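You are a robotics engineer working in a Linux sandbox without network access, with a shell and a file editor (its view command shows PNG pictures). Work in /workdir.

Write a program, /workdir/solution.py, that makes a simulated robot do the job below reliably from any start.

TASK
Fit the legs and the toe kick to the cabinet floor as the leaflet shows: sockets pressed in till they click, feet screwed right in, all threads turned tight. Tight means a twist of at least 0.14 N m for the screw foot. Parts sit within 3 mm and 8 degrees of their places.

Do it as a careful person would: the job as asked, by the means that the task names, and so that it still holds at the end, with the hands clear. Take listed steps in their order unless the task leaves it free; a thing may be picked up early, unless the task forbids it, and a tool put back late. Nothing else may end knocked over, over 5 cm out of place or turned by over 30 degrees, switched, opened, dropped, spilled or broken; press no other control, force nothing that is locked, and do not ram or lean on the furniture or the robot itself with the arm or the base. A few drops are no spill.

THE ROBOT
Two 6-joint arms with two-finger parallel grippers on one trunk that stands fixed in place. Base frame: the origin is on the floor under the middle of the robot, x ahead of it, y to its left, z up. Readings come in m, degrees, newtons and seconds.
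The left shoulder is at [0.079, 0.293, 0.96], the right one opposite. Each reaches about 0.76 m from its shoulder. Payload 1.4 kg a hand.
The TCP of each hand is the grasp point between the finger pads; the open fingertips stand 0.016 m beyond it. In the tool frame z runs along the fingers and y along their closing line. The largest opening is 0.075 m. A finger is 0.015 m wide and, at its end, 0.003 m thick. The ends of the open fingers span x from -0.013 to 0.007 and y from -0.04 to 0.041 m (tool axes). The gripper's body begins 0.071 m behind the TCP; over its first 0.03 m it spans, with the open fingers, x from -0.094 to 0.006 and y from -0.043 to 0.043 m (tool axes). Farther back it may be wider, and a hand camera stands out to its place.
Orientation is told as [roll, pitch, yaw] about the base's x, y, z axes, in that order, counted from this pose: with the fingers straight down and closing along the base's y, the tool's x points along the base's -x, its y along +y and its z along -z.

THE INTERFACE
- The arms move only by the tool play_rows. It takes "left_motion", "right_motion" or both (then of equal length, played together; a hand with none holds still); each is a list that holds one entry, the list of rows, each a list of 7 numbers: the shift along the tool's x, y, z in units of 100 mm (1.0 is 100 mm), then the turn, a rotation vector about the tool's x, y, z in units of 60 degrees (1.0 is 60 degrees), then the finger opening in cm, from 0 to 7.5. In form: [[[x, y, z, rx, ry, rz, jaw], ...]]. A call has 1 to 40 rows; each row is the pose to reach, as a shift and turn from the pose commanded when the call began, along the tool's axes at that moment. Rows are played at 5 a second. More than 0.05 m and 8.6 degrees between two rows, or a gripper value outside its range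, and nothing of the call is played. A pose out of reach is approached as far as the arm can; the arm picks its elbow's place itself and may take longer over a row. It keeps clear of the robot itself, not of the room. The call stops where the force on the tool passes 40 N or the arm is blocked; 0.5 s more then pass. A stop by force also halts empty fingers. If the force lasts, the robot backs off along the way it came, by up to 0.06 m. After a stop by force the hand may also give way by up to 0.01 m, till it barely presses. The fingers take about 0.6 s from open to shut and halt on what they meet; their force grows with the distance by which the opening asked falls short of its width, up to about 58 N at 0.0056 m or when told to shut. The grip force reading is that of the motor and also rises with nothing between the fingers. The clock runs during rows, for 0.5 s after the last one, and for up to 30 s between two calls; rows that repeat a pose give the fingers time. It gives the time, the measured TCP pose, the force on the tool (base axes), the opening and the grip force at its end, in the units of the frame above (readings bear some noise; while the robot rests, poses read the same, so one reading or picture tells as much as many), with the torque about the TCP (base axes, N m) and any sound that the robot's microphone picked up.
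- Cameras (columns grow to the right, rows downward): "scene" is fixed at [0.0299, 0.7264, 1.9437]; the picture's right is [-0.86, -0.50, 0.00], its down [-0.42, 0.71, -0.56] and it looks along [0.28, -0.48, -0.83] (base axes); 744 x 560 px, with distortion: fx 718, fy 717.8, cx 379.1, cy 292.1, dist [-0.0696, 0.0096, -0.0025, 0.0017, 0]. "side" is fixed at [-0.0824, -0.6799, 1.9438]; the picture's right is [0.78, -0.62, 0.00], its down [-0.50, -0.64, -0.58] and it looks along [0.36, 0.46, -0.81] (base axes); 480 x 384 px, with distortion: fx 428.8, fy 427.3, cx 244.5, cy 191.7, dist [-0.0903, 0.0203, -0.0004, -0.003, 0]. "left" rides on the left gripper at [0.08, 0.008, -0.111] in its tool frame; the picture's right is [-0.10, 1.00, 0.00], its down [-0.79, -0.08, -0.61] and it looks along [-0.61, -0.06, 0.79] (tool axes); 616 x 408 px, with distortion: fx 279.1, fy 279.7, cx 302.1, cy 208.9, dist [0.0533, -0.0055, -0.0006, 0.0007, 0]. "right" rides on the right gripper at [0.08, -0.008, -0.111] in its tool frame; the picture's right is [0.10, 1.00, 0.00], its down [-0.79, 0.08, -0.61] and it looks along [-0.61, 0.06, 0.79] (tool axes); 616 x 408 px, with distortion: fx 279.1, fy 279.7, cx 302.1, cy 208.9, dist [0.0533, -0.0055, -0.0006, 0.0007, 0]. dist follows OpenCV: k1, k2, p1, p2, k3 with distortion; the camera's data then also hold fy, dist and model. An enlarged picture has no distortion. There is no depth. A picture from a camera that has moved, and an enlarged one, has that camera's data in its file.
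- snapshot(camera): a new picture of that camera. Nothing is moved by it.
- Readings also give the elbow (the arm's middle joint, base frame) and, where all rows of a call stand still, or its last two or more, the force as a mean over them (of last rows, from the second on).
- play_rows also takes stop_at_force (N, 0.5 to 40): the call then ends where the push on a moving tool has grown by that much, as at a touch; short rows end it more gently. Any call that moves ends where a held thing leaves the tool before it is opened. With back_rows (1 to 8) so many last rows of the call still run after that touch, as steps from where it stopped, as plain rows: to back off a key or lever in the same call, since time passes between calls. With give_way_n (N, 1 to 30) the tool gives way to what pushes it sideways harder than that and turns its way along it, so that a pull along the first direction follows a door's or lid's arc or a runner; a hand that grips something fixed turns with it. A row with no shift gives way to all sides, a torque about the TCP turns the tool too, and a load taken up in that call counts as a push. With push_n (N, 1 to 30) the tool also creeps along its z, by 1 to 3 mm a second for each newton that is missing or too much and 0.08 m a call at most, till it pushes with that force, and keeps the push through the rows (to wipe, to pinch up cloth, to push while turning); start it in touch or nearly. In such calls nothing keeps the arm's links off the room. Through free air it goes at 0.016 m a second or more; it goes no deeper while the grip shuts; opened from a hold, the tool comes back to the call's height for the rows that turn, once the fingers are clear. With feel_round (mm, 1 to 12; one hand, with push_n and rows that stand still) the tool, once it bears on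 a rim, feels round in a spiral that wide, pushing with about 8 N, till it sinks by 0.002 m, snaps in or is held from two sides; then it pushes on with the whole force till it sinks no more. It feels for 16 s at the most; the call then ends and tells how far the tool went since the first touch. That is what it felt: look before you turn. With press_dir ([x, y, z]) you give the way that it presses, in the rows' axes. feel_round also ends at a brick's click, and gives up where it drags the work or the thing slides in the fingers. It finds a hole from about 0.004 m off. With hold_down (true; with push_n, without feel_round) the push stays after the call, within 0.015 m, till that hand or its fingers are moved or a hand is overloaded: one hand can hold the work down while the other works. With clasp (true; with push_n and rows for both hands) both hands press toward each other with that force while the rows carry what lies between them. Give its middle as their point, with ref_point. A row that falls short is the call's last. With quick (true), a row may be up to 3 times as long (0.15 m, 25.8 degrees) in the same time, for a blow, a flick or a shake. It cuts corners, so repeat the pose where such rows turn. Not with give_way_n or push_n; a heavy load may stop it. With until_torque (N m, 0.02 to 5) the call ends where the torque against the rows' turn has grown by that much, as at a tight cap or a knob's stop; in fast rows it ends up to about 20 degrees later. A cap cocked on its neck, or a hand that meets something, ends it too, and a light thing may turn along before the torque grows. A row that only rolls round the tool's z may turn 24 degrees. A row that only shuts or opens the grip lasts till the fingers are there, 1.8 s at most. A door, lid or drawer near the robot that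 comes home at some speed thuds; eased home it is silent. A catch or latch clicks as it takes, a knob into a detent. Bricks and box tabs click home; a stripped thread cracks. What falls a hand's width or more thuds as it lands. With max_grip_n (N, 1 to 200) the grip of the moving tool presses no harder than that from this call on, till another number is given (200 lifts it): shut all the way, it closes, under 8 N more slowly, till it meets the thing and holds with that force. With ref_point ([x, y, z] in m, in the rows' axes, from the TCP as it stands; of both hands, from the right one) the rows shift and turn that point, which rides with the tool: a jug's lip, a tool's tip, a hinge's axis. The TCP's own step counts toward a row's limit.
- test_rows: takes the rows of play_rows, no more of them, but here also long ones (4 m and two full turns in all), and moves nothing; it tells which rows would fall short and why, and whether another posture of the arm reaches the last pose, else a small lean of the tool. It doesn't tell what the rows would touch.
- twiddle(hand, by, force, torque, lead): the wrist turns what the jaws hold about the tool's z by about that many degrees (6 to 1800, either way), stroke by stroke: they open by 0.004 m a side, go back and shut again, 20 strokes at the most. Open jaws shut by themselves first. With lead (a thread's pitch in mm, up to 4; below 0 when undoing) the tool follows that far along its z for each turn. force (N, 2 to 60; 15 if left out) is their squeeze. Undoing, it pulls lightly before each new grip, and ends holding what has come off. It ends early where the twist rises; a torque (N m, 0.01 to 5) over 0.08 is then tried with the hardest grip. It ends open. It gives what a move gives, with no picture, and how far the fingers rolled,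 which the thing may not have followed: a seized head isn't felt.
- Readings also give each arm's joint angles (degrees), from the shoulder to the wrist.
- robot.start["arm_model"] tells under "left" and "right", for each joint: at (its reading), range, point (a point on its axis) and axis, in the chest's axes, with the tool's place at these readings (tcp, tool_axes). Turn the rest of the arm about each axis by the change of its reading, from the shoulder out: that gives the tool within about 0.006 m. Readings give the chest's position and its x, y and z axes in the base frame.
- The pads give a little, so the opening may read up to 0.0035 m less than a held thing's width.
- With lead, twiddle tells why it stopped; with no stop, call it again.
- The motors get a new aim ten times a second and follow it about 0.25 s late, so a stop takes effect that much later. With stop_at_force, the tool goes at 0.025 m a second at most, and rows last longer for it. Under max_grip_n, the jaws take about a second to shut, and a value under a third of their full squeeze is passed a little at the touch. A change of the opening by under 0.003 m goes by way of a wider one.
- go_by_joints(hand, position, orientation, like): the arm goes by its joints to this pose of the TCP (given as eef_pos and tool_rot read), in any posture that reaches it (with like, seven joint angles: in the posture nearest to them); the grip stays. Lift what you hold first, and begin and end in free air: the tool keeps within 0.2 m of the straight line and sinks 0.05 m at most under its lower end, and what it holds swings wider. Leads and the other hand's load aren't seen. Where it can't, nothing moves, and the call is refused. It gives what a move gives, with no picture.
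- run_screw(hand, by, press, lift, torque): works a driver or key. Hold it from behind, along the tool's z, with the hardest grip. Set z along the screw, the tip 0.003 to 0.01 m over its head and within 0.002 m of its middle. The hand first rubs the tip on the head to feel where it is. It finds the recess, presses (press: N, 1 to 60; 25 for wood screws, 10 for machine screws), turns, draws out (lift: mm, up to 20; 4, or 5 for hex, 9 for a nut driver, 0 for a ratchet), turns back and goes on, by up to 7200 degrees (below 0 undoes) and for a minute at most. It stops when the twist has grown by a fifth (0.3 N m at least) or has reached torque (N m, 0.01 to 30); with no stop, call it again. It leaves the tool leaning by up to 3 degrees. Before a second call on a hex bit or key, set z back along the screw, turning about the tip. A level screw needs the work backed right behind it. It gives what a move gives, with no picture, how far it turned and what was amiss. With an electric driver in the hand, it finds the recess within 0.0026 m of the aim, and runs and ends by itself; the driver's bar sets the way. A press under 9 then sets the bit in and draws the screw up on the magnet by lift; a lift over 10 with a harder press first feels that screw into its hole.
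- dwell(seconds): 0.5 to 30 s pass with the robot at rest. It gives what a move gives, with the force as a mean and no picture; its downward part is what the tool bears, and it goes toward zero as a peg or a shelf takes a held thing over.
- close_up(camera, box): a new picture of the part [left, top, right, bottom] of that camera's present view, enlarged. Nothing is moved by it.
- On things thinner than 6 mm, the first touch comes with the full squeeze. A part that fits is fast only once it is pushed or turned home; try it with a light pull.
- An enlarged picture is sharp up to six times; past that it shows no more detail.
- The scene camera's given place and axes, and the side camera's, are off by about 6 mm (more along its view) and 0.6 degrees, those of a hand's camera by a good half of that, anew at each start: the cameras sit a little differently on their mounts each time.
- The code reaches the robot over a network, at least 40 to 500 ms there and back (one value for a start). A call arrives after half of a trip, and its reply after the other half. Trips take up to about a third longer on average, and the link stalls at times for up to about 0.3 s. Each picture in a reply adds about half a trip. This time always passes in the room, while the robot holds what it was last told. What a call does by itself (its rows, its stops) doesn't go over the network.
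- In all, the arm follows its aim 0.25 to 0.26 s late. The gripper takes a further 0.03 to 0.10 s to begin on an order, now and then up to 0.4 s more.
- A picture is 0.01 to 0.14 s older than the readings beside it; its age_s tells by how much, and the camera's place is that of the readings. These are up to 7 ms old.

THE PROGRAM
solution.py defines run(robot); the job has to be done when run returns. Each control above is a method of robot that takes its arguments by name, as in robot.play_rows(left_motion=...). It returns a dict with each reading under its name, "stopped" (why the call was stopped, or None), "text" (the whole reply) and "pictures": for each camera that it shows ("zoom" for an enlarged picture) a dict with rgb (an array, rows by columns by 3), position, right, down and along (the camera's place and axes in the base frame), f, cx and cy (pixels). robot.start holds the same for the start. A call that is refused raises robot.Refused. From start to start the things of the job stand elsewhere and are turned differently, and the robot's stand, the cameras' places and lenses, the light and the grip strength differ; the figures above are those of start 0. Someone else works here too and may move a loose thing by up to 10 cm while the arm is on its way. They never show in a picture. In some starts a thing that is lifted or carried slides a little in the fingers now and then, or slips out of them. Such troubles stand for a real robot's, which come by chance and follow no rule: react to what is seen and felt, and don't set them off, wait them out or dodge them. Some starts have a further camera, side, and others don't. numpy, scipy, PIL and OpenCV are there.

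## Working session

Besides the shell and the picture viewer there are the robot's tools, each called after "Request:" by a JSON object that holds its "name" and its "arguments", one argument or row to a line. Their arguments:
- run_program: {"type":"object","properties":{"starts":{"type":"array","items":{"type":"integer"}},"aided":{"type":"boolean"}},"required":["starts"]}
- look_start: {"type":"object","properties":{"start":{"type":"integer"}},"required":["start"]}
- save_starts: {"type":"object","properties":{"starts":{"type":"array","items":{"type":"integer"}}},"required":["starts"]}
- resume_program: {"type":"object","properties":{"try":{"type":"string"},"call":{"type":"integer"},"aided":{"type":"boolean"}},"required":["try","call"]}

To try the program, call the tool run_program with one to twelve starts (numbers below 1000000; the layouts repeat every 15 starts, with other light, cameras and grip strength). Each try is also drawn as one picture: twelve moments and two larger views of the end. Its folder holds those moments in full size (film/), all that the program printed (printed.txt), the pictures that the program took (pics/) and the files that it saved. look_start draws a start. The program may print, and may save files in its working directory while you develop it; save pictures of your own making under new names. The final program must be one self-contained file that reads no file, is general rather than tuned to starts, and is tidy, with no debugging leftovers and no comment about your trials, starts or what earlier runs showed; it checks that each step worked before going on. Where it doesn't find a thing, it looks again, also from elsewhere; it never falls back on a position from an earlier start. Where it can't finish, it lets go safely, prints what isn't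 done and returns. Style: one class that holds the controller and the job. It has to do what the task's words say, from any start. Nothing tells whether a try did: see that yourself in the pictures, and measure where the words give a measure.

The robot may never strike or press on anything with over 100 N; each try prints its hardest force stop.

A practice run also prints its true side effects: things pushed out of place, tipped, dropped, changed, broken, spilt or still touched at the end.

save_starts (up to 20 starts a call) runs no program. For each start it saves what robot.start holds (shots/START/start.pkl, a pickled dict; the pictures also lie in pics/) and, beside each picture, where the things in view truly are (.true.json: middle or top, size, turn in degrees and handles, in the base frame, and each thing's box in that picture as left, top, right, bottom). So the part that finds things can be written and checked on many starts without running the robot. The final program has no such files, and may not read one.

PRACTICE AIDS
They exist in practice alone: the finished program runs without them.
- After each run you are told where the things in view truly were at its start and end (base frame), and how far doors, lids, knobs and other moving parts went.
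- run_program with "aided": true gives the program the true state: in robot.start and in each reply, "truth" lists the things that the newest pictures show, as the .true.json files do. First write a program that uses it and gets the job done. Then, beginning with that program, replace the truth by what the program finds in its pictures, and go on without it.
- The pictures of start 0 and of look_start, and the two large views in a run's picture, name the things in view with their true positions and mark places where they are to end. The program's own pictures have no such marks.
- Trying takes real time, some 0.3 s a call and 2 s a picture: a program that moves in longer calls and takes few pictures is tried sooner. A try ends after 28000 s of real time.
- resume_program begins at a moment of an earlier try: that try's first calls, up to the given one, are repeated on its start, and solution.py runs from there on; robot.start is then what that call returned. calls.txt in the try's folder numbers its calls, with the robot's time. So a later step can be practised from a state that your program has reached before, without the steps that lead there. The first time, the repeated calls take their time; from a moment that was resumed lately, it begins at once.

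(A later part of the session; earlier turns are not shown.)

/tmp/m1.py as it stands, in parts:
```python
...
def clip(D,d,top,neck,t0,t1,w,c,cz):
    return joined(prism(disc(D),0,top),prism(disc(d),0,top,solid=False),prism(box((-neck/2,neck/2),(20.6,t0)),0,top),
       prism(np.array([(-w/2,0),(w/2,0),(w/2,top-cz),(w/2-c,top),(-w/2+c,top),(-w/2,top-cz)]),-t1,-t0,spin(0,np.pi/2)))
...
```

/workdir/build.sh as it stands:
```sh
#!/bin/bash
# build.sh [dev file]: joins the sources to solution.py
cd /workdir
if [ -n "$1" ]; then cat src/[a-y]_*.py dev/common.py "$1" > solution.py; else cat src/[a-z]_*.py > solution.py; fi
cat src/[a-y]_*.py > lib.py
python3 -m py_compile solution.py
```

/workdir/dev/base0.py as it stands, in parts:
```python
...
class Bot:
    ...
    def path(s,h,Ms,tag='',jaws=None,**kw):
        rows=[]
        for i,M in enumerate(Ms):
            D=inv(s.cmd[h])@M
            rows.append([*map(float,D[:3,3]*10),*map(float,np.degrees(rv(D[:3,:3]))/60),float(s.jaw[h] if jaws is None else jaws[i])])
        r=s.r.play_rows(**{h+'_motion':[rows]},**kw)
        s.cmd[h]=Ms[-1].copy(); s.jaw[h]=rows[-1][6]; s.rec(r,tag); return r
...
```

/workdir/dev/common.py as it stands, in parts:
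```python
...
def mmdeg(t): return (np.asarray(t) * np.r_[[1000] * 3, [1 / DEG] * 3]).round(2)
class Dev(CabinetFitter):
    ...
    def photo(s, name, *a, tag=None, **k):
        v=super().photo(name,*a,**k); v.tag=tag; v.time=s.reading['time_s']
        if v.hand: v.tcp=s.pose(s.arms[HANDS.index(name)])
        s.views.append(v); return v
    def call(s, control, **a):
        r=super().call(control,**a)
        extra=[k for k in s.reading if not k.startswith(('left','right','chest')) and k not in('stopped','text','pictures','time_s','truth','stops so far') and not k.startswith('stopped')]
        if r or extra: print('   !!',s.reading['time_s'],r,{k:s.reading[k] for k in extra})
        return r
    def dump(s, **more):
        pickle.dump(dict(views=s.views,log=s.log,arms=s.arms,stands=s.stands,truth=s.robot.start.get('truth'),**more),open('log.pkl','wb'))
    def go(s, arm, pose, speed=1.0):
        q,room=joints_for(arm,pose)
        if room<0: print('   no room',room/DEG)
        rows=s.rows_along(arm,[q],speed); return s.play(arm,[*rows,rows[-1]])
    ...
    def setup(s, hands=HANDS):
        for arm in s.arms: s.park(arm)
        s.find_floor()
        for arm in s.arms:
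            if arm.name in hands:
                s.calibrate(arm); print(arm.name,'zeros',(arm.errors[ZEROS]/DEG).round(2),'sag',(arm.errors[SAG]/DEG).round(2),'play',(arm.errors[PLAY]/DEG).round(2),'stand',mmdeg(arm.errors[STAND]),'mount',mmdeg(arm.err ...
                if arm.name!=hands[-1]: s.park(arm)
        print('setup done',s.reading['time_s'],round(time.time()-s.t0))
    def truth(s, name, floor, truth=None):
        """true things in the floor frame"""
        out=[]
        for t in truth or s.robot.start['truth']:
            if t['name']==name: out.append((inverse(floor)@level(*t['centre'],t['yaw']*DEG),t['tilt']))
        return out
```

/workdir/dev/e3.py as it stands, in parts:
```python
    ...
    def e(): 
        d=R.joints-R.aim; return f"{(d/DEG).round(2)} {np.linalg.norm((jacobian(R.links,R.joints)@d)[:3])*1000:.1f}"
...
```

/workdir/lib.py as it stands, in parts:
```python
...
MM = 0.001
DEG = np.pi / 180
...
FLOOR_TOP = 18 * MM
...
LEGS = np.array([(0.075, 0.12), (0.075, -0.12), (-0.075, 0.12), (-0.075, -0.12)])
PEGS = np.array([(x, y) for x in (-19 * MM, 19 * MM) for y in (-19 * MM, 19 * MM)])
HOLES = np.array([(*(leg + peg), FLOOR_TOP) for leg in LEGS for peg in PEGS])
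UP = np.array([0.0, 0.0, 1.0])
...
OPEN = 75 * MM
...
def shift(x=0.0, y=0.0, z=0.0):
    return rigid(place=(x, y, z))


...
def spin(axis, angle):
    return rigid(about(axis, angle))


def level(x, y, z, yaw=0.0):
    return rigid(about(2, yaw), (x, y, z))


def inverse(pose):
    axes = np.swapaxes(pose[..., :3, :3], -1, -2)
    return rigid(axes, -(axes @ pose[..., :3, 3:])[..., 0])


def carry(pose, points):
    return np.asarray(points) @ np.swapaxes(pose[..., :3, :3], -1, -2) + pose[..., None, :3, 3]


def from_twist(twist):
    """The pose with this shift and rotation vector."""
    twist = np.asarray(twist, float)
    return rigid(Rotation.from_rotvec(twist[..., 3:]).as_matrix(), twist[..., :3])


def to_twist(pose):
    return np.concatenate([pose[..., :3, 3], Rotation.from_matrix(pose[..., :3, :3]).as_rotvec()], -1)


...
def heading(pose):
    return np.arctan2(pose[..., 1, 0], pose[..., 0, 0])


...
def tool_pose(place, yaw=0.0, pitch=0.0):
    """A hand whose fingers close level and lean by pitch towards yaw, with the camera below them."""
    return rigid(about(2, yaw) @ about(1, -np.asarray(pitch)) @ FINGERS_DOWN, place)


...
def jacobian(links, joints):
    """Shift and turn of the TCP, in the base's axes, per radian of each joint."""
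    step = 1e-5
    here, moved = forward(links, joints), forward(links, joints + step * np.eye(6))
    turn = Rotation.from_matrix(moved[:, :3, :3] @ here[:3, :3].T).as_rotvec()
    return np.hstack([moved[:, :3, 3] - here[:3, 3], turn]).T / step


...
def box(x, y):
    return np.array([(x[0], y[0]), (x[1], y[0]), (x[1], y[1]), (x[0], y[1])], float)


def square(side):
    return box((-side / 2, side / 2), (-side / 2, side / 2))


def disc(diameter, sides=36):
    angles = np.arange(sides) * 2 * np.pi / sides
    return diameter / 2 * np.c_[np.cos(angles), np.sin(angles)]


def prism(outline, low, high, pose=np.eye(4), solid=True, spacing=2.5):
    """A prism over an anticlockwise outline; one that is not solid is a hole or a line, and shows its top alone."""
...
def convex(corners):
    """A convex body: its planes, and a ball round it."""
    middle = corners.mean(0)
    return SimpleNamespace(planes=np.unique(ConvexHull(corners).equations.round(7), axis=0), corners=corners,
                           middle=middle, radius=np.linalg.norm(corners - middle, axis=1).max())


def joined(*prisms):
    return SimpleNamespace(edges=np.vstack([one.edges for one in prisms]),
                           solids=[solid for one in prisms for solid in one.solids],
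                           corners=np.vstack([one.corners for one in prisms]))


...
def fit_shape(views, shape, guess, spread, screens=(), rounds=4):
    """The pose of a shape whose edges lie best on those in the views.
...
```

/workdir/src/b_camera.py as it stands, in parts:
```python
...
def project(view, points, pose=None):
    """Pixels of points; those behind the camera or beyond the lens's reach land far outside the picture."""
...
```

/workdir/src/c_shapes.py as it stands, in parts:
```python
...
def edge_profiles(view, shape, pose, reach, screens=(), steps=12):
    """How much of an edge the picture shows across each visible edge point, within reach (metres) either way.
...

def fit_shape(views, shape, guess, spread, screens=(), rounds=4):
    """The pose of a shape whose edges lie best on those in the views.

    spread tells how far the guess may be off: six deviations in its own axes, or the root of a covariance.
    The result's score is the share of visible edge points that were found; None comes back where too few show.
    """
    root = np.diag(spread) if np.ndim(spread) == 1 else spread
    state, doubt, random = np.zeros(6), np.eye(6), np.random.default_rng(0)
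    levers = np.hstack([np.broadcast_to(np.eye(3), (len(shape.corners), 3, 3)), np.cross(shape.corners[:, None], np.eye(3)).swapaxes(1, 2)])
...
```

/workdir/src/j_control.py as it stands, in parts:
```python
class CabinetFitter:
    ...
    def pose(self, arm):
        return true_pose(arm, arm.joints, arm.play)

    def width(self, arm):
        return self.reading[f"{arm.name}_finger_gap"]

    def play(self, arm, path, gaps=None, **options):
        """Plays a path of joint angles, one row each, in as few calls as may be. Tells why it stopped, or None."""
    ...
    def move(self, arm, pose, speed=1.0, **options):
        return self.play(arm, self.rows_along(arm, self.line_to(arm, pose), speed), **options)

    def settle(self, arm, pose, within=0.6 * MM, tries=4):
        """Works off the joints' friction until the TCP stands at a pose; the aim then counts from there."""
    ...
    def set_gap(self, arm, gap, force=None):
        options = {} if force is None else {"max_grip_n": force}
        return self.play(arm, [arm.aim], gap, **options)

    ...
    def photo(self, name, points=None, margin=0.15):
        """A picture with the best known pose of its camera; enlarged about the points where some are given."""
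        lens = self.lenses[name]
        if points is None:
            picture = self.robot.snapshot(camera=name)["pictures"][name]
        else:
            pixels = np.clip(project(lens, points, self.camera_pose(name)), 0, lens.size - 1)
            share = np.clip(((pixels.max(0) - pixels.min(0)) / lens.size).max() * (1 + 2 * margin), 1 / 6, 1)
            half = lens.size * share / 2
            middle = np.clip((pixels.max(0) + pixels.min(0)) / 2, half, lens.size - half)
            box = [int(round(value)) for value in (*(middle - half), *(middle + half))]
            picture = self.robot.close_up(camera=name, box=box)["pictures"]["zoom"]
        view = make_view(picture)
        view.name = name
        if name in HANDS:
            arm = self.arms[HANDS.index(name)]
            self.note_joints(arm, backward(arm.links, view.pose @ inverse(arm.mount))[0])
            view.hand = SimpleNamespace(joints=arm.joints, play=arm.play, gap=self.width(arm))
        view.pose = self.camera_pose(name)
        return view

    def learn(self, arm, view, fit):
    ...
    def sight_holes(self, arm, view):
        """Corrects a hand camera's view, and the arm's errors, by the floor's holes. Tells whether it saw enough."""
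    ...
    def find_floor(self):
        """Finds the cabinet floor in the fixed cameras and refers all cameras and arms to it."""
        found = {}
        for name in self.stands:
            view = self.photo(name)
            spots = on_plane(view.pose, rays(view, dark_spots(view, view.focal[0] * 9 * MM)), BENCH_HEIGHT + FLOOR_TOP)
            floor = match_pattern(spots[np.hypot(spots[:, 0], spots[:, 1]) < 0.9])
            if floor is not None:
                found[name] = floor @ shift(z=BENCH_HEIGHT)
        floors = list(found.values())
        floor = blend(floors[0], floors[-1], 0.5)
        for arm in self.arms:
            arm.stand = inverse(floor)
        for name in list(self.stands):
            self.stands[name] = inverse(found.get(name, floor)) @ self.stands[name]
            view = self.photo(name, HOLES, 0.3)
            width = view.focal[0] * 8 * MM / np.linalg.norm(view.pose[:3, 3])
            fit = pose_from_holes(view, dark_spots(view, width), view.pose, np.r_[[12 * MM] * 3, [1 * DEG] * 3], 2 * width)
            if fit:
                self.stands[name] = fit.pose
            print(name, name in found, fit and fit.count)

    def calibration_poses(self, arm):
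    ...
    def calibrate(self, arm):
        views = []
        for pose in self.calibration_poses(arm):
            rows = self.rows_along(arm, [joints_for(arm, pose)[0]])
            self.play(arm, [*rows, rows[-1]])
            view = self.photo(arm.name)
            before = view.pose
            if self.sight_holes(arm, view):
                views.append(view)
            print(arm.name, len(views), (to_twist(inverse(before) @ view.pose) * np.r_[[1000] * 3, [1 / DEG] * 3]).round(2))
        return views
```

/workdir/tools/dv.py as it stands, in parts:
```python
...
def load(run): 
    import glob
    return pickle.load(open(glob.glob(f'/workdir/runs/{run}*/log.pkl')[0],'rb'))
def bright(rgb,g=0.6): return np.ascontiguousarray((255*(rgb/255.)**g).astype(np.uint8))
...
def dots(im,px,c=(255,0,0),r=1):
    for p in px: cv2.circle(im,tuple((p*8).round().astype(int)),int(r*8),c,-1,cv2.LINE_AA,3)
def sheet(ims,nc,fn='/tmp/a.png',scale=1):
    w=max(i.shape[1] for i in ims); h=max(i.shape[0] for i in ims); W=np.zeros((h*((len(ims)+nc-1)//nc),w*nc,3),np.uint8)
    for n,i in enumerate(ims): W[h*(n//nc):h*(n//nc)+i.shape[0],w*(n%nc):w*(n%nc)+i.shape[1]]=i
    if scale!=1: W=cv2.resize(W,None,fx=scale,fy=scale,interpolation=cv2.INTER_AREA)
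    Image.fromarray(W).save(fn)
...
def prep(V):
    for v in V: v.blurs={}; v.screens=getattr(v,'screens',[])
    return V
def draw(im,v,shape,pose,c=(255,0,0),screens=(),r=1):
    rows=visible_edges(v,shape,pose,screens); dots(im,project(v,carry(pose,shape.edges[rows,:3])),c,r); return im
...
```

View /tmp/a.png

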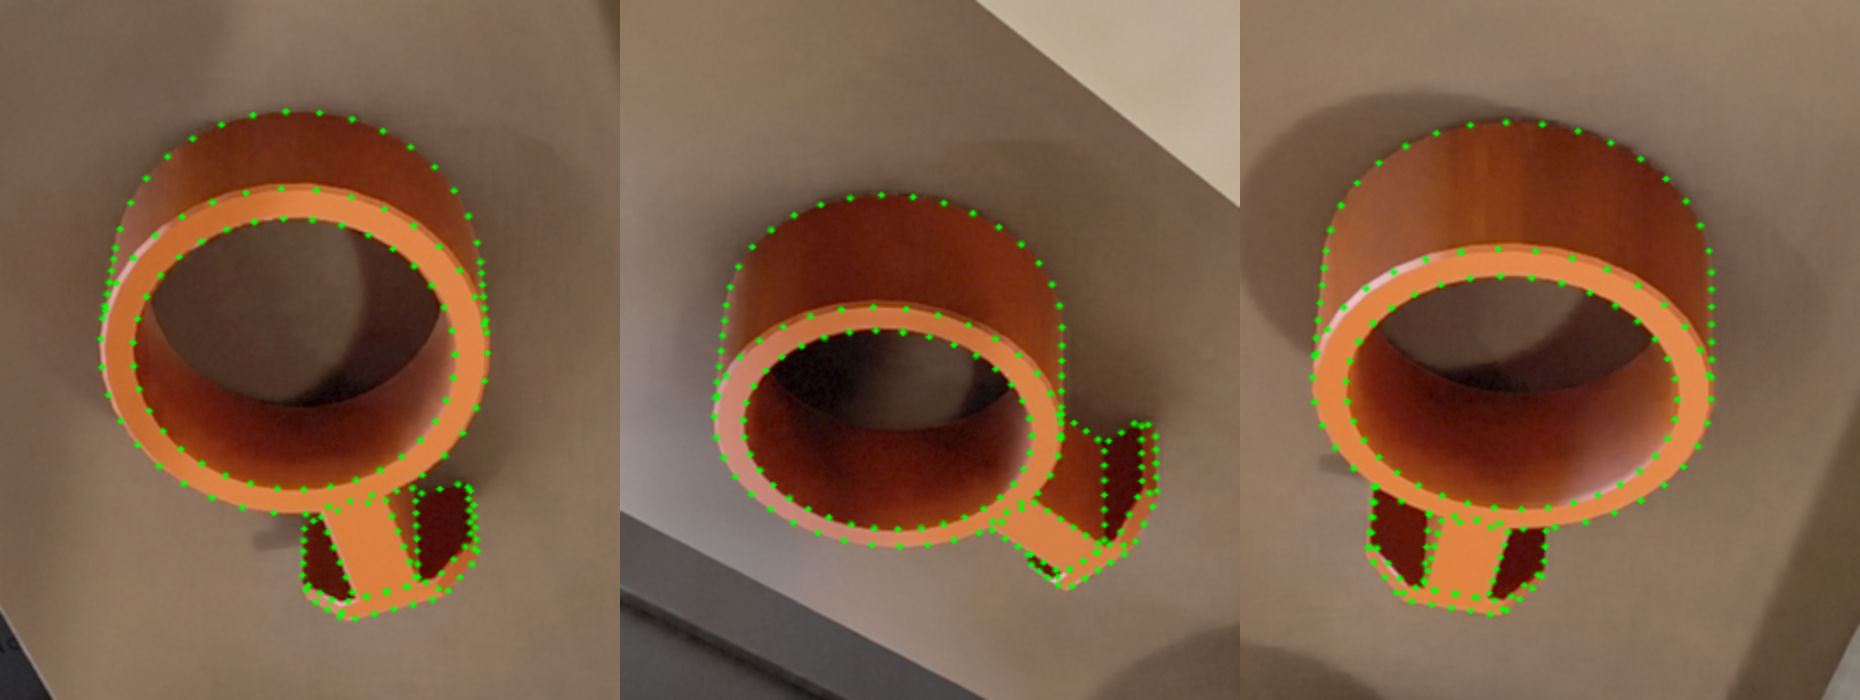

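```bash
cd /workdir && cat > src/d_parts.py <<'EOF'


def finger_shape():
    """One finger in the tool's axes, with its pad in the plane y = 0."""
    rings = [(16, -10, 4, 3), (-5, -16, 6, 8), (-35, -35, 7, 20), (-55, -50, 8, 29), (-71, -100, 8, 29)]
    corners = [np.array([(x, y, z) for x in (near, far) for y in (0, thick)]) * MM for z, near, far, thick in rings]
    return SimpleNamespace(solids=[convex(np.vstack(pair)) for pair in zip(corners, corners[1:])])


FINGER = finger_shape()


def finger_screens(tcp, gap):
    return [(FINGER, tcp @ shift(y=gap / 2)), (FINGER, tcp @ shift(y=-gap / 2) @ np.diag([1.0, -1.0, 1.0, 1.0]))]


# Each part's origin is the middle of its lowest face as it is fitted; the clip's tab points along -x.
SOCKET = joined(prism(square(53), 9, 14), prism(square(40), 14, 37), prism(square(20), 14, 37, solid=False),
                *(prism(disc(7, 12) + peg / MM, 0, 9) for peg in PEGS))
TUBE = joined(prism(disc(34), 20, 91), prism(disc(26.8), 20, 91, solid=False), prism(square(17.6), 0, 20, spacing=1.5))
FOOT = joined(prism(disc(54.2), 26.5, 41.3), prism(disc(23.8, 24), 0, 26.5),
              prism(disc(45.3), 41, 42, solid=False), prism(disc(40.8), 41, 42, solid=False))
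CLIP = joined(prism(disc(42.5), 0, 18), prism(disc(35.4), 0, 18, solid=False), prism(box((-34.3, -20.5), (-4, 4)), 0, 18),
              prism(np.array([(-10.7, 0), (10.7, 0), (10.7, 12), (6, 18), (-6, 18), (-10.7, 12)]), -37.1, -34.3,
                    spin(2, np.pi / 2) @ spin(0, np.pi / 2)))
EOF
python3 - <<'EOF'
import re
p='/workdir/src/j_control.py'; s=open(p).read()
s=s.replace("""gap=self.width(arm))
        view.pose""","""gap=self.width(arm))
            view.tcp = self.pose(arm)
            view.screens = finger_screens(view.tcp, view.hand.gap)
        view.pose""")
s=s.replace("""            print(arm.name, len(views), (to_twist(inverse(before) @ view.pose) * np.r_[[1000] * 3, [1 / DEG] * 3]).round(2))\n""","").replace("            before = view.pose\n","")
s=s.replace("""            print(name, name in found, fit and fit.count)\n""","")
open(p,'w').write(s)
EOF
cat >> dev/common.py <<'EOF'
    def floor_guess(s): return inverse(s.arms[0].stand)
    def parts(s, name, truth=None):
        out=[]
        for P,t in s.truth(name,s.floor_guess(),truth):
            P=P@shift(z=-dict(socket=18.5,tube=45.5,foot=21,clip=9)[name.split()[-1]]*MM)
            if 'clip' in name: P=P@spin(2,np.pi/2)@shift(x=8*MM)
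            if t<5: P[2,3]=0 if P[2,3]<0.003 or 1 else P[2,3]; out.append(P)
        return out
    def base(s,arm): return carry(arm.stand,[arm.links.base])[0]
    def az(s,arm,p): return np.arctan2(*(np.asarray(p)[:2]-s.base(arm)[:2])[::-1])
    def see(s,arm,shape,P,spread,tag=None,extra=(),screens=()):
        v=s.photo(arm.name,np.vstack([carry(P,shape.corners),*extra]),0.15,tag=tag)
        f=fit_shape([v],shape,P,np.array(spread)*np.r_[[MM]*3,[DEG]*3],screens); v.fits=[(tag,f.pose)]
        print('  see',tag,mmdeg(to_twist(inverse(P)@f.pose)),'score %.2f n %d'%(f.score,f.count)); return f.pose,v
    def state(s,arm,tag,held=np.eye(4),goal=np.eye(4)):
        print('  ',tag,'t%.1f'%s.reading['time_s'],mmdeg(to_twist(inverse(goal)@s.pose(arm)@held)),'F',s.reading[arm.name+'_force'],'T',s.reading[arm.name+'_torque'],'gap',s.width(arm),s.reading[arm.name+'_finger_force'])
    def grab(s,arm,shape,P,G,tag,openw=OPEN,force=200,up=0.06):
        s.go(arm,shift(z=0.14)@P@G); s.set_gap(arm,openw); s.move(arm,shift(z=up)@P@G); s.play(arm,[arm.aim])
        P,v=s.see(arm,shape,P,(5,5,2,.3,.3,3),tag)
        s.move(arm,shift(z=0.01)@P@G,0.6); s.move(arm,P@G,0.3); s.settle(arm,P@G,1*MM,2); s.state(arm,'at grasp',inverse(G),P)
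        s.set_gap(arm,0,force); s.state(arm,'shut',inverse(G),P)
        s.move(arm,shift(z=0.06)@P@G,0.6); s.play(arm,[arm.aim])
        Q,v=s.see(arm,shape,s.pose(arm)@inverse(G),(1.5,1.5,1.5,2,2,2),tag+' held')
        return inverse(v.tcp)@Q
EOF
cat > dev/e4.py <<'EOF'
def run(robot):
    s=Dev(robot); s.setup(('right',)); L,R=s.arms; arm=R
    try:
        socks=sorted([P for P in s.parts('leg socket') if P[1,3]<0],key=lambda P:-P[1,3])
        for n,(P,leg,pitch) in enumerate(zip(socks,(LEGS[3],LEGS[1]),(0,25))):
            P=P@spin(2,np.round((s.az(arm,P[:3,3])-heading(P))/(np.pi/2))*np.pi/2)
            G=tool_pose([0,0,34*MM],0,pitch*DEG)
            H=s.grab(arm,SOCKET,P,G,'socket')
            goal=level(*leg,FLOOR_TOP,0)
            s.move(arm,shift(z=0.08)@s.pose(arm)); s.go(arm,shift(z=0.08)@goal@inverse(H)); s.move(arm,shift(z=0.02)@goal@inverse(H),0.6); s.play(arm,[arm.aim])
            v=s.photo(arm.name); b=v.pose; print('holes',s.sight_holes(arm,v),mmdeg(to_twist(inverse(b)@v.pose)))
            Q,v=s.see(arm,SOCKET,s.pose(arm)@H,(1.5,1.5,1.5,2,2,2),'socket over',extra=[carry(goal,SOCKET.corners)]); H=inverse(v.tcp)@Q
            T=shift(z=0.003)@goal@inverse(H)
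            s.move(arm,T,0.3); s.state(arm,'hover',H,goal); s.settle(arm,T,0.7*MM,3); s.state(arm,'settled',H,goal)
            down=s.pose(arm)[:3,:3].T@-UP
            if n==0:
                s.play(arm,[arm.aim]*3,push_n=25,feel_round=4,press_dir=down.tolist()); print(s.reading['text'])
            else:
                for k in range(10):
                    J=jacobian(arm.links,arm.joints); F=np.r_[arm.stand[:3,:3].T@(-UP*3),0,0,0]
                    s.play(arm,[arm.aim+J.T@F/np.array([80,80,80,10,10,10])]*2); s.state(arm,'push%d'%k,H,goal)
                print(s.reading['text'])
            s.state(arm,'pushed',H,goal)
            s.see(arm,SOCKET,s.pose(arm)@H,(1.5,1.5,3,2,2,2),'socket in')
            s.call('play_rows',right_motion=[[[0,0,0,0,0,0,0]]]); s.state(arm,'idle',H,goal)
            s.set_gap(arm,0.06); s.state(arm,'open',H,goal)
            s.move(arm,shift(z=0.06)@s.pose(arm)); s.play(arm,[arm.aim]); print('aim err',((arm.joints-arm.aim)/DEG).round(2))
            Q,v=s.see(arm,SOCKET,shift(z=-0.008)@goal,(2,2,4,2,2,2),'socket left')
    finally: s.dump()
EOF
./build.sh dev/e4.py
```

```text
(no output)
```

Request:
{"name": "run_program", "arguments": {
  "starts": [10],
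  "aided": true
}}

```text
start 10: the program crashed; ended at 84 s after 55 calls; force stops 0; side effects: none; picture: runs/008_start10/film.png
truly, at the start (base frame, m): leg tube middle [0.351, 0.421, 0.785], turned 176.0 degrees; leg tube middle [0.467, 0.415, 0.785], turned 122.0 degrees; leg tube middle [0.492, 0.197, 0.785], turned 89.0 degrees; leg tube middle [0.552, 0.202, 0.785], turned 56.0 degrees; toe kick clip middle [0.515, -0.288, 0.749], turned -140.0 degrees; toe kick clip middle [0.612, -0.203, 0.749], turned -40.0 degrees; toe kick middle [0.534, -0.036, 0.796], turned -94.0 degrees; leg socket middle [0.235, -0.253, 0.758], turned -120.0 degrees; screw foot middle [0.198, -0.467, 0.761], turned 79.0 degrees; leg socket middle [0.233, 0.237, 0.758], turned 149.0 degrees; screw foot middle [0.386, -0.463, 0.761], turned -74.0 degrees; leg socket middle [0.228, -0.382, 0.758], turned 31.0 degrees; screw foot middle [0.542, -0.443, 0.761], turned 176.0 degrees; leg socket middle [0.227, 0.388, 0.758], turned 96.0 degrees; screw foot middle [0.667, -0.319, 0.761], turned -72.0 degrees; holder block middle [0.375, -0.33, 0.752], turned -90.0 degrees
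truly, at the end (base frame, m): leg tube middle [0.351, 0.421, 0.785], turned 176.0 degrees; leg tube middle [0.467, 0.415, 0.785], turned 122.0 degrees; leg tube middle [0.492, 0.197, 0.785], turned 89.0 degrees; leg tube middle [0.552, 0.202, 0.785], turned 56.0 degrees; toe kick clip middle [0.515, -0.288, 0.749], turned -140.0 degrees; toe kick clip middle [0.612, -0.203, 0.749], turned -40.0 degrees; toe kick middle [0.534, -0.036, 0.796], turned -94.0 degrees; leg socket middle [0.279, -0.141, 0.776], turned -90.0 degrees; screw foot middle [0.198, -0.467, 0.761], turned 79.0 degrees; leg socket middle [0.233, 0.237, 0.758], turned 149.0 degrees; screw foot middle [0.386, -0.463, 0.761], turned -74.0 degrees; leg socket middle [0.228, -0.382, 0.758], turned 31.0 degrees; screw foot middle [0.542, -0.443, 0.761], turned 176.0 degrees; leg socket middle [0.227, 0.388, 0.758], turned 96.0 degrees; screw foot middle [0.667, -0.319, 0.761], turned -72.0 degrees; holder block middle [0.375, -0.33, 0.752], turned -90.0 degrees
 0.2681, 1.2179]
right_eef_pos: [0.2739, -0.1389, 0.7922]
right_tool_rot: [0.4, 1.8, 0.1]
right_force: [-0.2, -2.2, 9.8]
right_mean force: [0.02, -0.94, 9.86]
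right_torque: [0.06, -0.16, -0.05]
right_finger_gap: 0.0397
right_finger_force: 57.3
right_joint angles: [31.3, 23.3, 0.0, 123.3, 34.8, 88.7, 31.1]
right_elbow: [0.1661, -0.235, 1.2018]
right joints allow a turn about the tool's z of: [90.0, -160.0]
the right tool went since the first touch: [0.0005, 0.0005, -0.0001]
chest position: [-0.0003, 0.0001, 0.9602]
chest axes: [[1.0, 0.0, 0.0001], [0.0, 1.0, 0.0], [-0.0001, 0.0, 1.0]]
   pushed t70.0 [-0.27  1.09 -2.83 -0.1  -0.4   0.54] F [-0.2, -2.2, 9.8] T [0.06, -0.16, -0.05] gap 0.0397 57.3
  see socket in [ 0.43  0.39  0.31  0.09 -1.27 -0.19] score 0.48 n 182
   idle t71.3 [-0.37  1.37 -2.85 -0.02 -0.41  0.6 ] F [-0.2, -0.1, 10.1] T [0.06, -0.18, -0.05] gap 0.0397 57.3
   open t72.9 [-0.99  0.69 -1.87 -0.22 -0.22  0.45] F [-0.1, 0.0, 1.7] T [0.01, 0.01, 0.03] gap 0.0598 0.0
aim err [ 0.6   1.72  2.74 -4.12 -0.26  0.39]
  see socket left [-0.66 -0.25  4.7   0.53 -2.11  0.38] score 0.53 n 221
  see socket [ 6.4   6.56  0.15  0.05 -0.02  0.36] score 0.51 n 234
Traceback (most recent call last):
  File "solution.py", line 812, in run
    H=s.grab(arm,SOCKET,P,G,'socket')
  File "solution.py", line 800, in grab
    s.move(arm,shift(z=0.01)@P@G,0.6); s.move(arm,P@G,0.3); s.settle(arm,P@G,1*MM,2); s.state(arm,'at grasp',inverse(G),P)
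                                                            ~~~~~~~~^^^^^^^^^^^^^^^^
  File "solution.py", line 629, in settle
    self.play(arm, [arm.aim + step])
    ~~~~~~~~~^^^^^^^^^^^^^^^^^^^^^^^
  File "solution.py", line 591, in play
    stopped = self.call("play_rows", **{f"{arm.name}_motion": [rows.round(6).tolist()]}, **options)
  File "solution.py", line 756, in call
    r=super().call(control,**a)
  File "solution.py", line 566, in call
    self.reading = getattr(self.robot, control)(**arguments)
                   ~~~~~~~~~~~~~~~~~~~~~~~~~~~~^^^^^^^^^^^^^
Refused: row 1 steps farther than a row can; nothing moved
```

```bash
cd /workdir && head -30 runs/008_start10/printed.txt | cut -c1-400; python3 -c "
import sys; sys.path.insert(0,'tools')
from dv import *
V=prep(load('008_start10')['views']); ims=[]
for v in V[11:]:
    im=bright(v.rgb); print(v.tag)
    for t,P in getattr(v,'fits',[]): draw(im,v,SOCKET,P,(0,255,0))
    dots(im,project(v,HOLES),(255,0,0),1.5)
    ims.append(im)
sheet(ims,3)
"
```

```text
right zeros [ 0.08  0.21 -0.   -0.79  0.62 -0.16] sag [-0.    0.14 -0.06  0.08  0.1  -0.  ] play [-0.1   0.01  0.05 -0.04 -0.03 -0.02] stand [ 6.22 -5.37 -0.87 -0.51 -0.62  0.34] mount [ 1.7  -0.6  -5.19  0.09  0.11  0.02]
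setup done 27.9 35
  see socket [ 8.08 -0.72 -0.4  -0.14  0.05  0.52] score 0.57 n 221
   at grasp t38.9 [-0.52  0.27 -0.11  0.04 -0.   -0.03] F [2.8, -0.7, -1.0] T [0.09, 0.04, 0.07] gap 0.0749 0.0
   shut t40.7 [-0.64 -0.49 -0.71  0.03 -0.    0.15] F [-0.1, -0.4, 1.5] T [0.05, 0.01, -0.01] gap 0.0397 57.1
  see socket held [-1.11  0.87 -1.78  0.39 -1.07  0.01] score 0.46 n 182
holes True [ 1.16 -0.22 -0.15 -0.1   0.1   0.05]
  see socket over [-0.51 -0.07 -0.2  -0.23  0.27  0.06] score 0.43 n 182
   hover t51.4 [-0.54  0.18  4.43 -0.05 -0.05 -0.05] F [4.2, 1.1, -1.3] T [-0.06, 0.06, 0.06] gap 0.0397 57.5
   settled t52.3 [-0.47 -0.1   2.63 -0.05 -0.05 -0.07] F [-0.8, -0.3, -0.5] T [-0.02, 0.02, 0.01] gap 0.0397 57.3
   !! 70.0 None {'the right tool went since the first touch': [0.0005, 0.0005, -0.0001]}
time_s: 70.0
left_eef_pos: [0.162, 0.4873, 0.9908]
left_tool_rot: [0.3, -9.8, 61.9]
left_force: [0.3, 0.1, -0.2]
left_mean force: [0.29, 0.26, 0.1]
left_torque: [-0.01, 0.0, 0.02]
left_finger_gap: 0.0749
left_finger_force: 0.0
left_joint angles: [-61.3, -12.2, 0.0, 112.1, 70.3, 90.4, 0.6]
left_elbow: [0.0429, 0.2681, 1.2179]
right_eef_pos: [0.2739, -0.1389, 0.7922]
right_tool_rot: [0.4, 1.8, 0.1]
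right_force: [-0.2, -2.2, 9.8]
right_mean force: [0.02, -0.94, 9.86]
right_torque: [0.06, -0.16, -0.05]
right_finger_gap: 0.0397
right_finger_force: 57.3
right_joint angles: [31.3, 23.3, 0.0, 123.3, 34.8, 88.7, 31.1]
right_elbow: [0.1661, -0.235, 1.2018]
socket
socket held
None
socket over
socket in
socket left
socket
```

View /tmp/a.png

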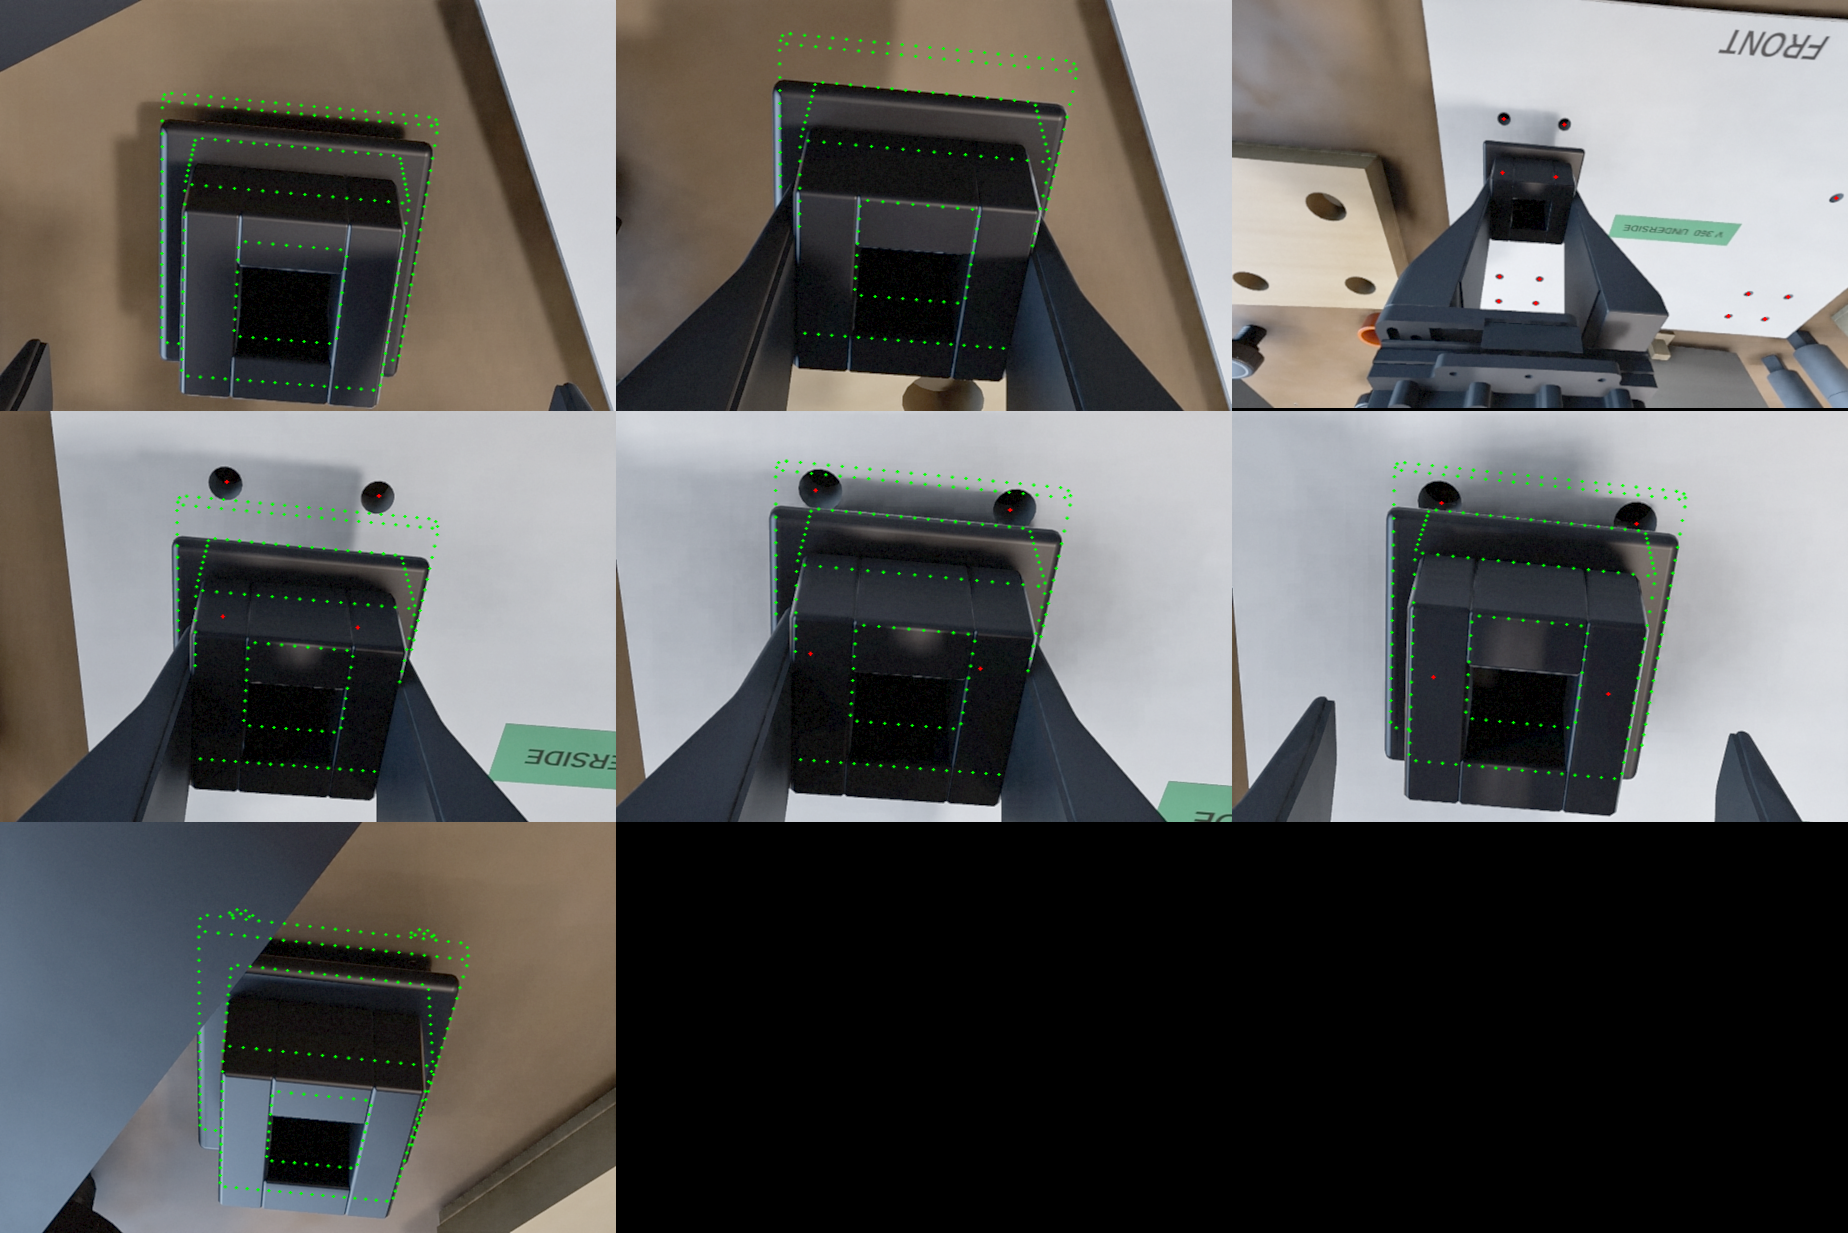

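```bash
cd /workdir && python3 - <<'EOF'
p='/workdir/src/c_shapes.py'; s=open(p).read()
i=s.index('def fit_shape(')
s=s[:i]+'''def edge_evidence(views, shape, pose, reach, screens):
    """The edge profiles of several views as one, with their peaks; None where too little of the shape shows."""
    profiles = [profile for profile in (edge_profiles(view, shape, pose, reach, screens) for view in views) if profile]
    if sum(len(profile.rows) for profile in profiles) < 8:
        return None
    offsets, weights = (np.vstack(column) for column in zip(*map(edge_peaks, profiles)))
    steps, pixels = (np.concatenate([np.full(len(profile.rows), getattr(profile, name)) for profile in profiles])
                     for name in ("step", "pixel"))
    return SimpleNamespace(moves=np.vstack([profile.moves for profile in profiles]), offsets=offsets, weights=weights,
                           steps=steps, pixels=pixels, clean=np.vstack([profile.clean for profile in profiles]))


def likely_states(evidence, root, count):
    """The best few of many random states (twists in units of their spread), by the edges that they would lie on."""
    tries = np.vstack([np.zeros(6), np.random.default_rng(0).uniform(-2.3, 2.3, (1500, 6))])
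    tries *= np.where(np.linalg.norm(evidence.moves @ root, axis=0) > 0.3 * np.linalg.norm(evidence.steps), 1, 0)
    tries[::2] *= 0.5
    marks = np.pad(ndimage.gaussian_filter1d(evidence.clean ** 2, 0.8, axis=1), ((0, 0), (1, 1)))
    shifts = tries @ (evidence.moves @ root).T / evidence.steps
    places = np.clip(np.rint(shifts).astype(int) + marks.shape[1] // 2, 0, marks.shape[1] - 1)
    merit, best = marks[np.arange(len(marks)), places].mean(1) - 0.002 * (tries ** 2).sum(1), []
    for _ in range(count):
        best.append(merit.argmax())
        merit[((shifts - shifts[best[-1]]) ** 2).mean(1) < 4] = -np.inf
    return tries[list(dict.fromkeys(best))]


def refine_shape(views, shape, guess, root, state, reach, screens):
    """Draws a shape's edges onto the nearest ones in the views, with a shrinking reach."""
    for last in (False, False, True):
        evidence = edge_evidence(views, shape, guess @ from_twist(root @ state), 1.5 * MM if last else reach, screens)
        if evidence is None:
            return None
        moves, change = evidence.moves @ root, np.zeros(6)
        for width in (2.5, 2.0, 1.5, 1.2, 1.0):
            sigma = width * np.hypot(evidence.steps, 0.15 * MM)
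            misses = evidence.offsets - (moves @ change)[:, None]
            belief = evidence.weights * np.exp(-0.5 * (misses / sigma[:, None]) ** 2)
            belief /= belief.sum(1, keepdims=True) + 0.08
            doubt = np.linalg.inv(moves.T @ (moves * (belief.sum(1) / (3 * sigma) ** 2)[:, None]) + np.eye(6))
            change = change + doubt @ (moves.T @ ((belief * misses).sum(1) / (3 * sigma) ** 2) - state - change)
        state, reach = state + change, max(reach / 2, 2 * MM)
    misses = (evidence.offsets - (moves @ change)[:, None]) / np.hypot(0.7 * evidence.pixels, 0.35 * MM)[:, None]
    found = (np.clip(evidence.weights / 0.3, 0, 1) * np.exp(-0.5 * misses ** 2)).max(1)
    return SimpleNamespace(pose=guess @ from_twist(root @ state), covariance=root @ doubt @ root.T, score=found.mean(),
                           count=len(found), merit=found.mean() - 0.002 * state @ state)


def fit_shape(views, shape, guess, spread, screens=(), starts=4):
    """The pose of a shape whose edges lie best on those in the views, or None where too little of it shows.

    spread tells how far the guess may be off: six deviations in its own axes, or the root of a covariance.
    The result's score is the share of the visible edge points that were found.
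    """
    root = np.diag(spread) if np.ndim(spread) == 1 else spread
    swings = root[:3] + np.cross(root[3:].T, shape.corners[:, None]).swapaxes(1, 2)
    reach = max(2.4 * np.linalg.norm(swings, axis=2).max(), 2 * MM)
    evidence = edge_evidence(views, shape, guess, reach, screens)
    if evidence is None:
        return None
    fits = [refine_shape(views, shape, guess, root, state, max(reach / 3, 2 * MM), screens)
            for state in likely_states(evidence, root, starts)]
    return max(filter(None, fits), key=lambda fit: fit.merit, default=None)
'''
open(p,'w').write(s)
EOF
./build.sh dev/e4.py
cat > tools/conv.py <<'EOF'
import sys; sys.path.insert(0,'/workdir/tools')
from dv import *
import time
U=np.r_[[MM]*3,[DEG]*3]
V=prep(load('007_start4')['views']); W=prep(load('008_start10')['views'])
cases=[]
for i,S in [(18,SOCKET),(19,SOCKET),(26,SOCKET),(28,SOCKET),(21,FOOT),(22,FOOT),(23,CLIP),(25,CLIP),(29,TUBE),(30,TUBE),(31,TUBE)]:
    P=shift(5*MM,0)@V[i].P@shift(z=-V[i].P[2,3])
    if S is CLIP: P=P@spin(2,np.pi/2)@shift(x=8*MM)
    cases.append((V[i],S,P))
for v in W[11:]:
    if v.tag: cases.append((v,SOCKET,v.fits[0][1]@shift(6*MM)))
rng=np.random.default_rng(1)
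for v,S,P in cases:
    f=fit_shape([v],S,P,U*[4,4,3,.5,.5,2],starts=8); P=f.pose; out=[]
    for sp in ([2,2,2,3,3,3],[5,5,2,.3,.3,4],[8,8,2,.3,.3,8]):
        ok=0; bad=0; t=time.time(); e=[]
        for k in range(10):
            g=fit_shape([v],S,P@from_twist(U*sp*rng.normal(size=6)*0.9),U*sp); d=mmdeg(to_twist(inverse(P)@g.pose))
            if np.linalg.norm(d[:2])<1.5: ok+=1; e.append(d)
            else: bad=max(bad,g.score)
        out.append(f'{ok} bad{bad:.2f} {(time.time()-t)*100:.0f}ms sd{np.std(e,0).round(1)}')
    print(v.tag,'%.2f'%f.score,' | '.join(out))
EOF
python3 tools/conv.py
```

```text
leg socket 0.88 10 bad0.00 32ms sd[0.2 0.1 0.2 0.1 0.1 0. ] | 10 bad0.00 33ms sd[0.2 0.  0.2 0.1 0.1 0. ] | 10 bad0.00 36ms sd[0.2 0.1 0.1 0.1 0.2 0. ]
leg socket 0.70 10 bad0.00 40ms sd[0.4 0.2 0.3 0.4 0.1 0.3] | 10 bad0.00 36ms sd[0.2 0.2 0.2 0.3 0.2 0.2] | 10 bad0.00 36ms sd[0.1 0.1 0.2 0.1 0.1 0.1]
leg socket 0.85 10 bad0.00 30ms sd[0.  0.1 0.1 0.1 0.1 0. ] | 10 bad0.00 30ms sd[0.  0.1 0.  0.1 0.1 0. ] | 10 bad0.00 30ms sd[0.1 0.2 0.2 0.2 0.2 0. ]
leg socket 0.85 10 bad0.00 33ms sd[0.1 0.1 0.1 0.  0.1 0. ] | 10 bad0.00 34ms sd[0.1 0.1 0.1 0.2 0.2 0. ] | 9 bad0.34 36ms sd[0.1 0.2 0.1 0.1 0.2 0. ]
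screw foot 0.82 10 bad0.00 26ms sd[0.3 0.2 0.2 0.1 0.1 2.6] | 10 bad0.00 26ms sd[0.2 0.2 0.1 0.1 0.2 4.1] | 10 bad0.00 30ms sd[0.2 0.2 0.1 0.2 0.1 5.8]
screw foot 0.88 10 bad0.00 28ms sd[0.1 0.3 0.2 0.1 0.  3. ] | 10 bad0.00 28ms sd[0.1 0.2 0.1 0.1 0.1 4.3] | 10 bad0.00 29ms sd[0.1 0.3 0.1 0.1 0.1 8.5]
toe kick clip 0.88 10 bad0.00 25ms sd[0.2 0.1 0.3 0.2 0.2 0. ] | 10 bad0.00 25ms sd[0.2 0.1 0.3 0.2 0.2 0. ] | 10 bad0.00 26ms sd[0.2 0.1 0.2 0.2 0.2 4.6]
toe kick clip 0.85 10 bad0.00 23ms sd[0.4 0.  0.4 0.3 0.1 0. ] | 10 bad0.00 24ms sd[0.3 0.1 0.3 0.3 0.1 0. ] | 10 bad0.00 24ms sd[0.3 0.1 0.3 0.2 0.3 0. ]
leg tube 0.79 10 bad0.00 25ms sd[0.5 0.5 0.8 0.2 0.1 2.6] | 10 bad0.00 24ms sd[0.5 0.4 0.7 0.2 0.2 2.5] | 9 bad0.77 26ms sd[0.2 0.2 0.4 0.1 0.2 8.9]
leg tube 0.71 10 bad0.00 26ms sd[0.3 0.4 0.2 0.1 0.1 2.6] | 10 bad0.00 26ms sd[0.2 0.3 0.2 0.2 0.2 2.7] | 10 bad0.00 25ms sd[0.2 0.2 0.1 0.1 0.1 7.7]
leg tube 0.87 9 bad0.80 26ms sd[0.1 0.  0.1 0.  0.1 2.4] | 10 bad0.00 24ms sd[0.2 0.1 0.1 0.1 0.1 0.5] | 10 bad0.00 25ms sd[0.1 0.1 0.1 0.1 0.1 2.8]
socket 0.89 10 bad0.00 35ms sd[0.2 0.3 0.4 0.5 0.1 0.1] | 10 bad0.00 35ms sd[0.1 0.1 0.2 0.1 0.1 0.1] | 10 bad0.00 35ms sd[0.2 0.1 0.3 0.2 0.2 0.1]
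socket held 0.87 10 bad0.00 35ms sd[0.1 0.1 0.1 0.2 0.3 0.1] | 10 bad0.00 32ms sd[0.1 0.1 0.1 0.1 0.1 0.1] | 10 bad0.00 33ms sd[0.1 0.1 0.1 0.2 0.1 0.1]
socket over 0.77 10 bad0.00 33ms sd[0.2 0.3 0.2 0.4 0.3 0.2] | 10 bad0.00 34ms sd[0.1 0.1 0.1 0.2 0.1 0.1] | 10 bad0.00 38ms sd[0.1 0.1 0.1 0.2 0.2 0.1]
socket in 0.76 8 bad0.80 38ms sd[0.1 0.1 0.2 0.2 0.1 0.1] | 10 bad0.00 37ms sd[0.1 0.1 0.1 0.2 0.1 0.1] | 10 bad0.00 39ms sd[0.1 0.1 0.1 0.2 0.2 0.1]
socket left 0.81 10 bad0.00 40ms sd[0.3 0.  0.1 0.1 0.7 0. ] | 10 bad0.00 38ms sd[0.1 0.  0.1 0.1 0.2 0. ] | 10 bad0.00 39ms sd[0.2 0.1 0.6 0.1 0.2 0.1]
socket 0.75 10 bad0.00 41ms sd[0.3 0.1 0.2 0.2 0.6 0.1] | 10 bad0.00 38ms sd[0.3 0.1 0.2 0.2 0.3 0.2] | 10 bad0.00 42ms sd[0.2 0.1 0.1 0.2 0.2 0.1]
```

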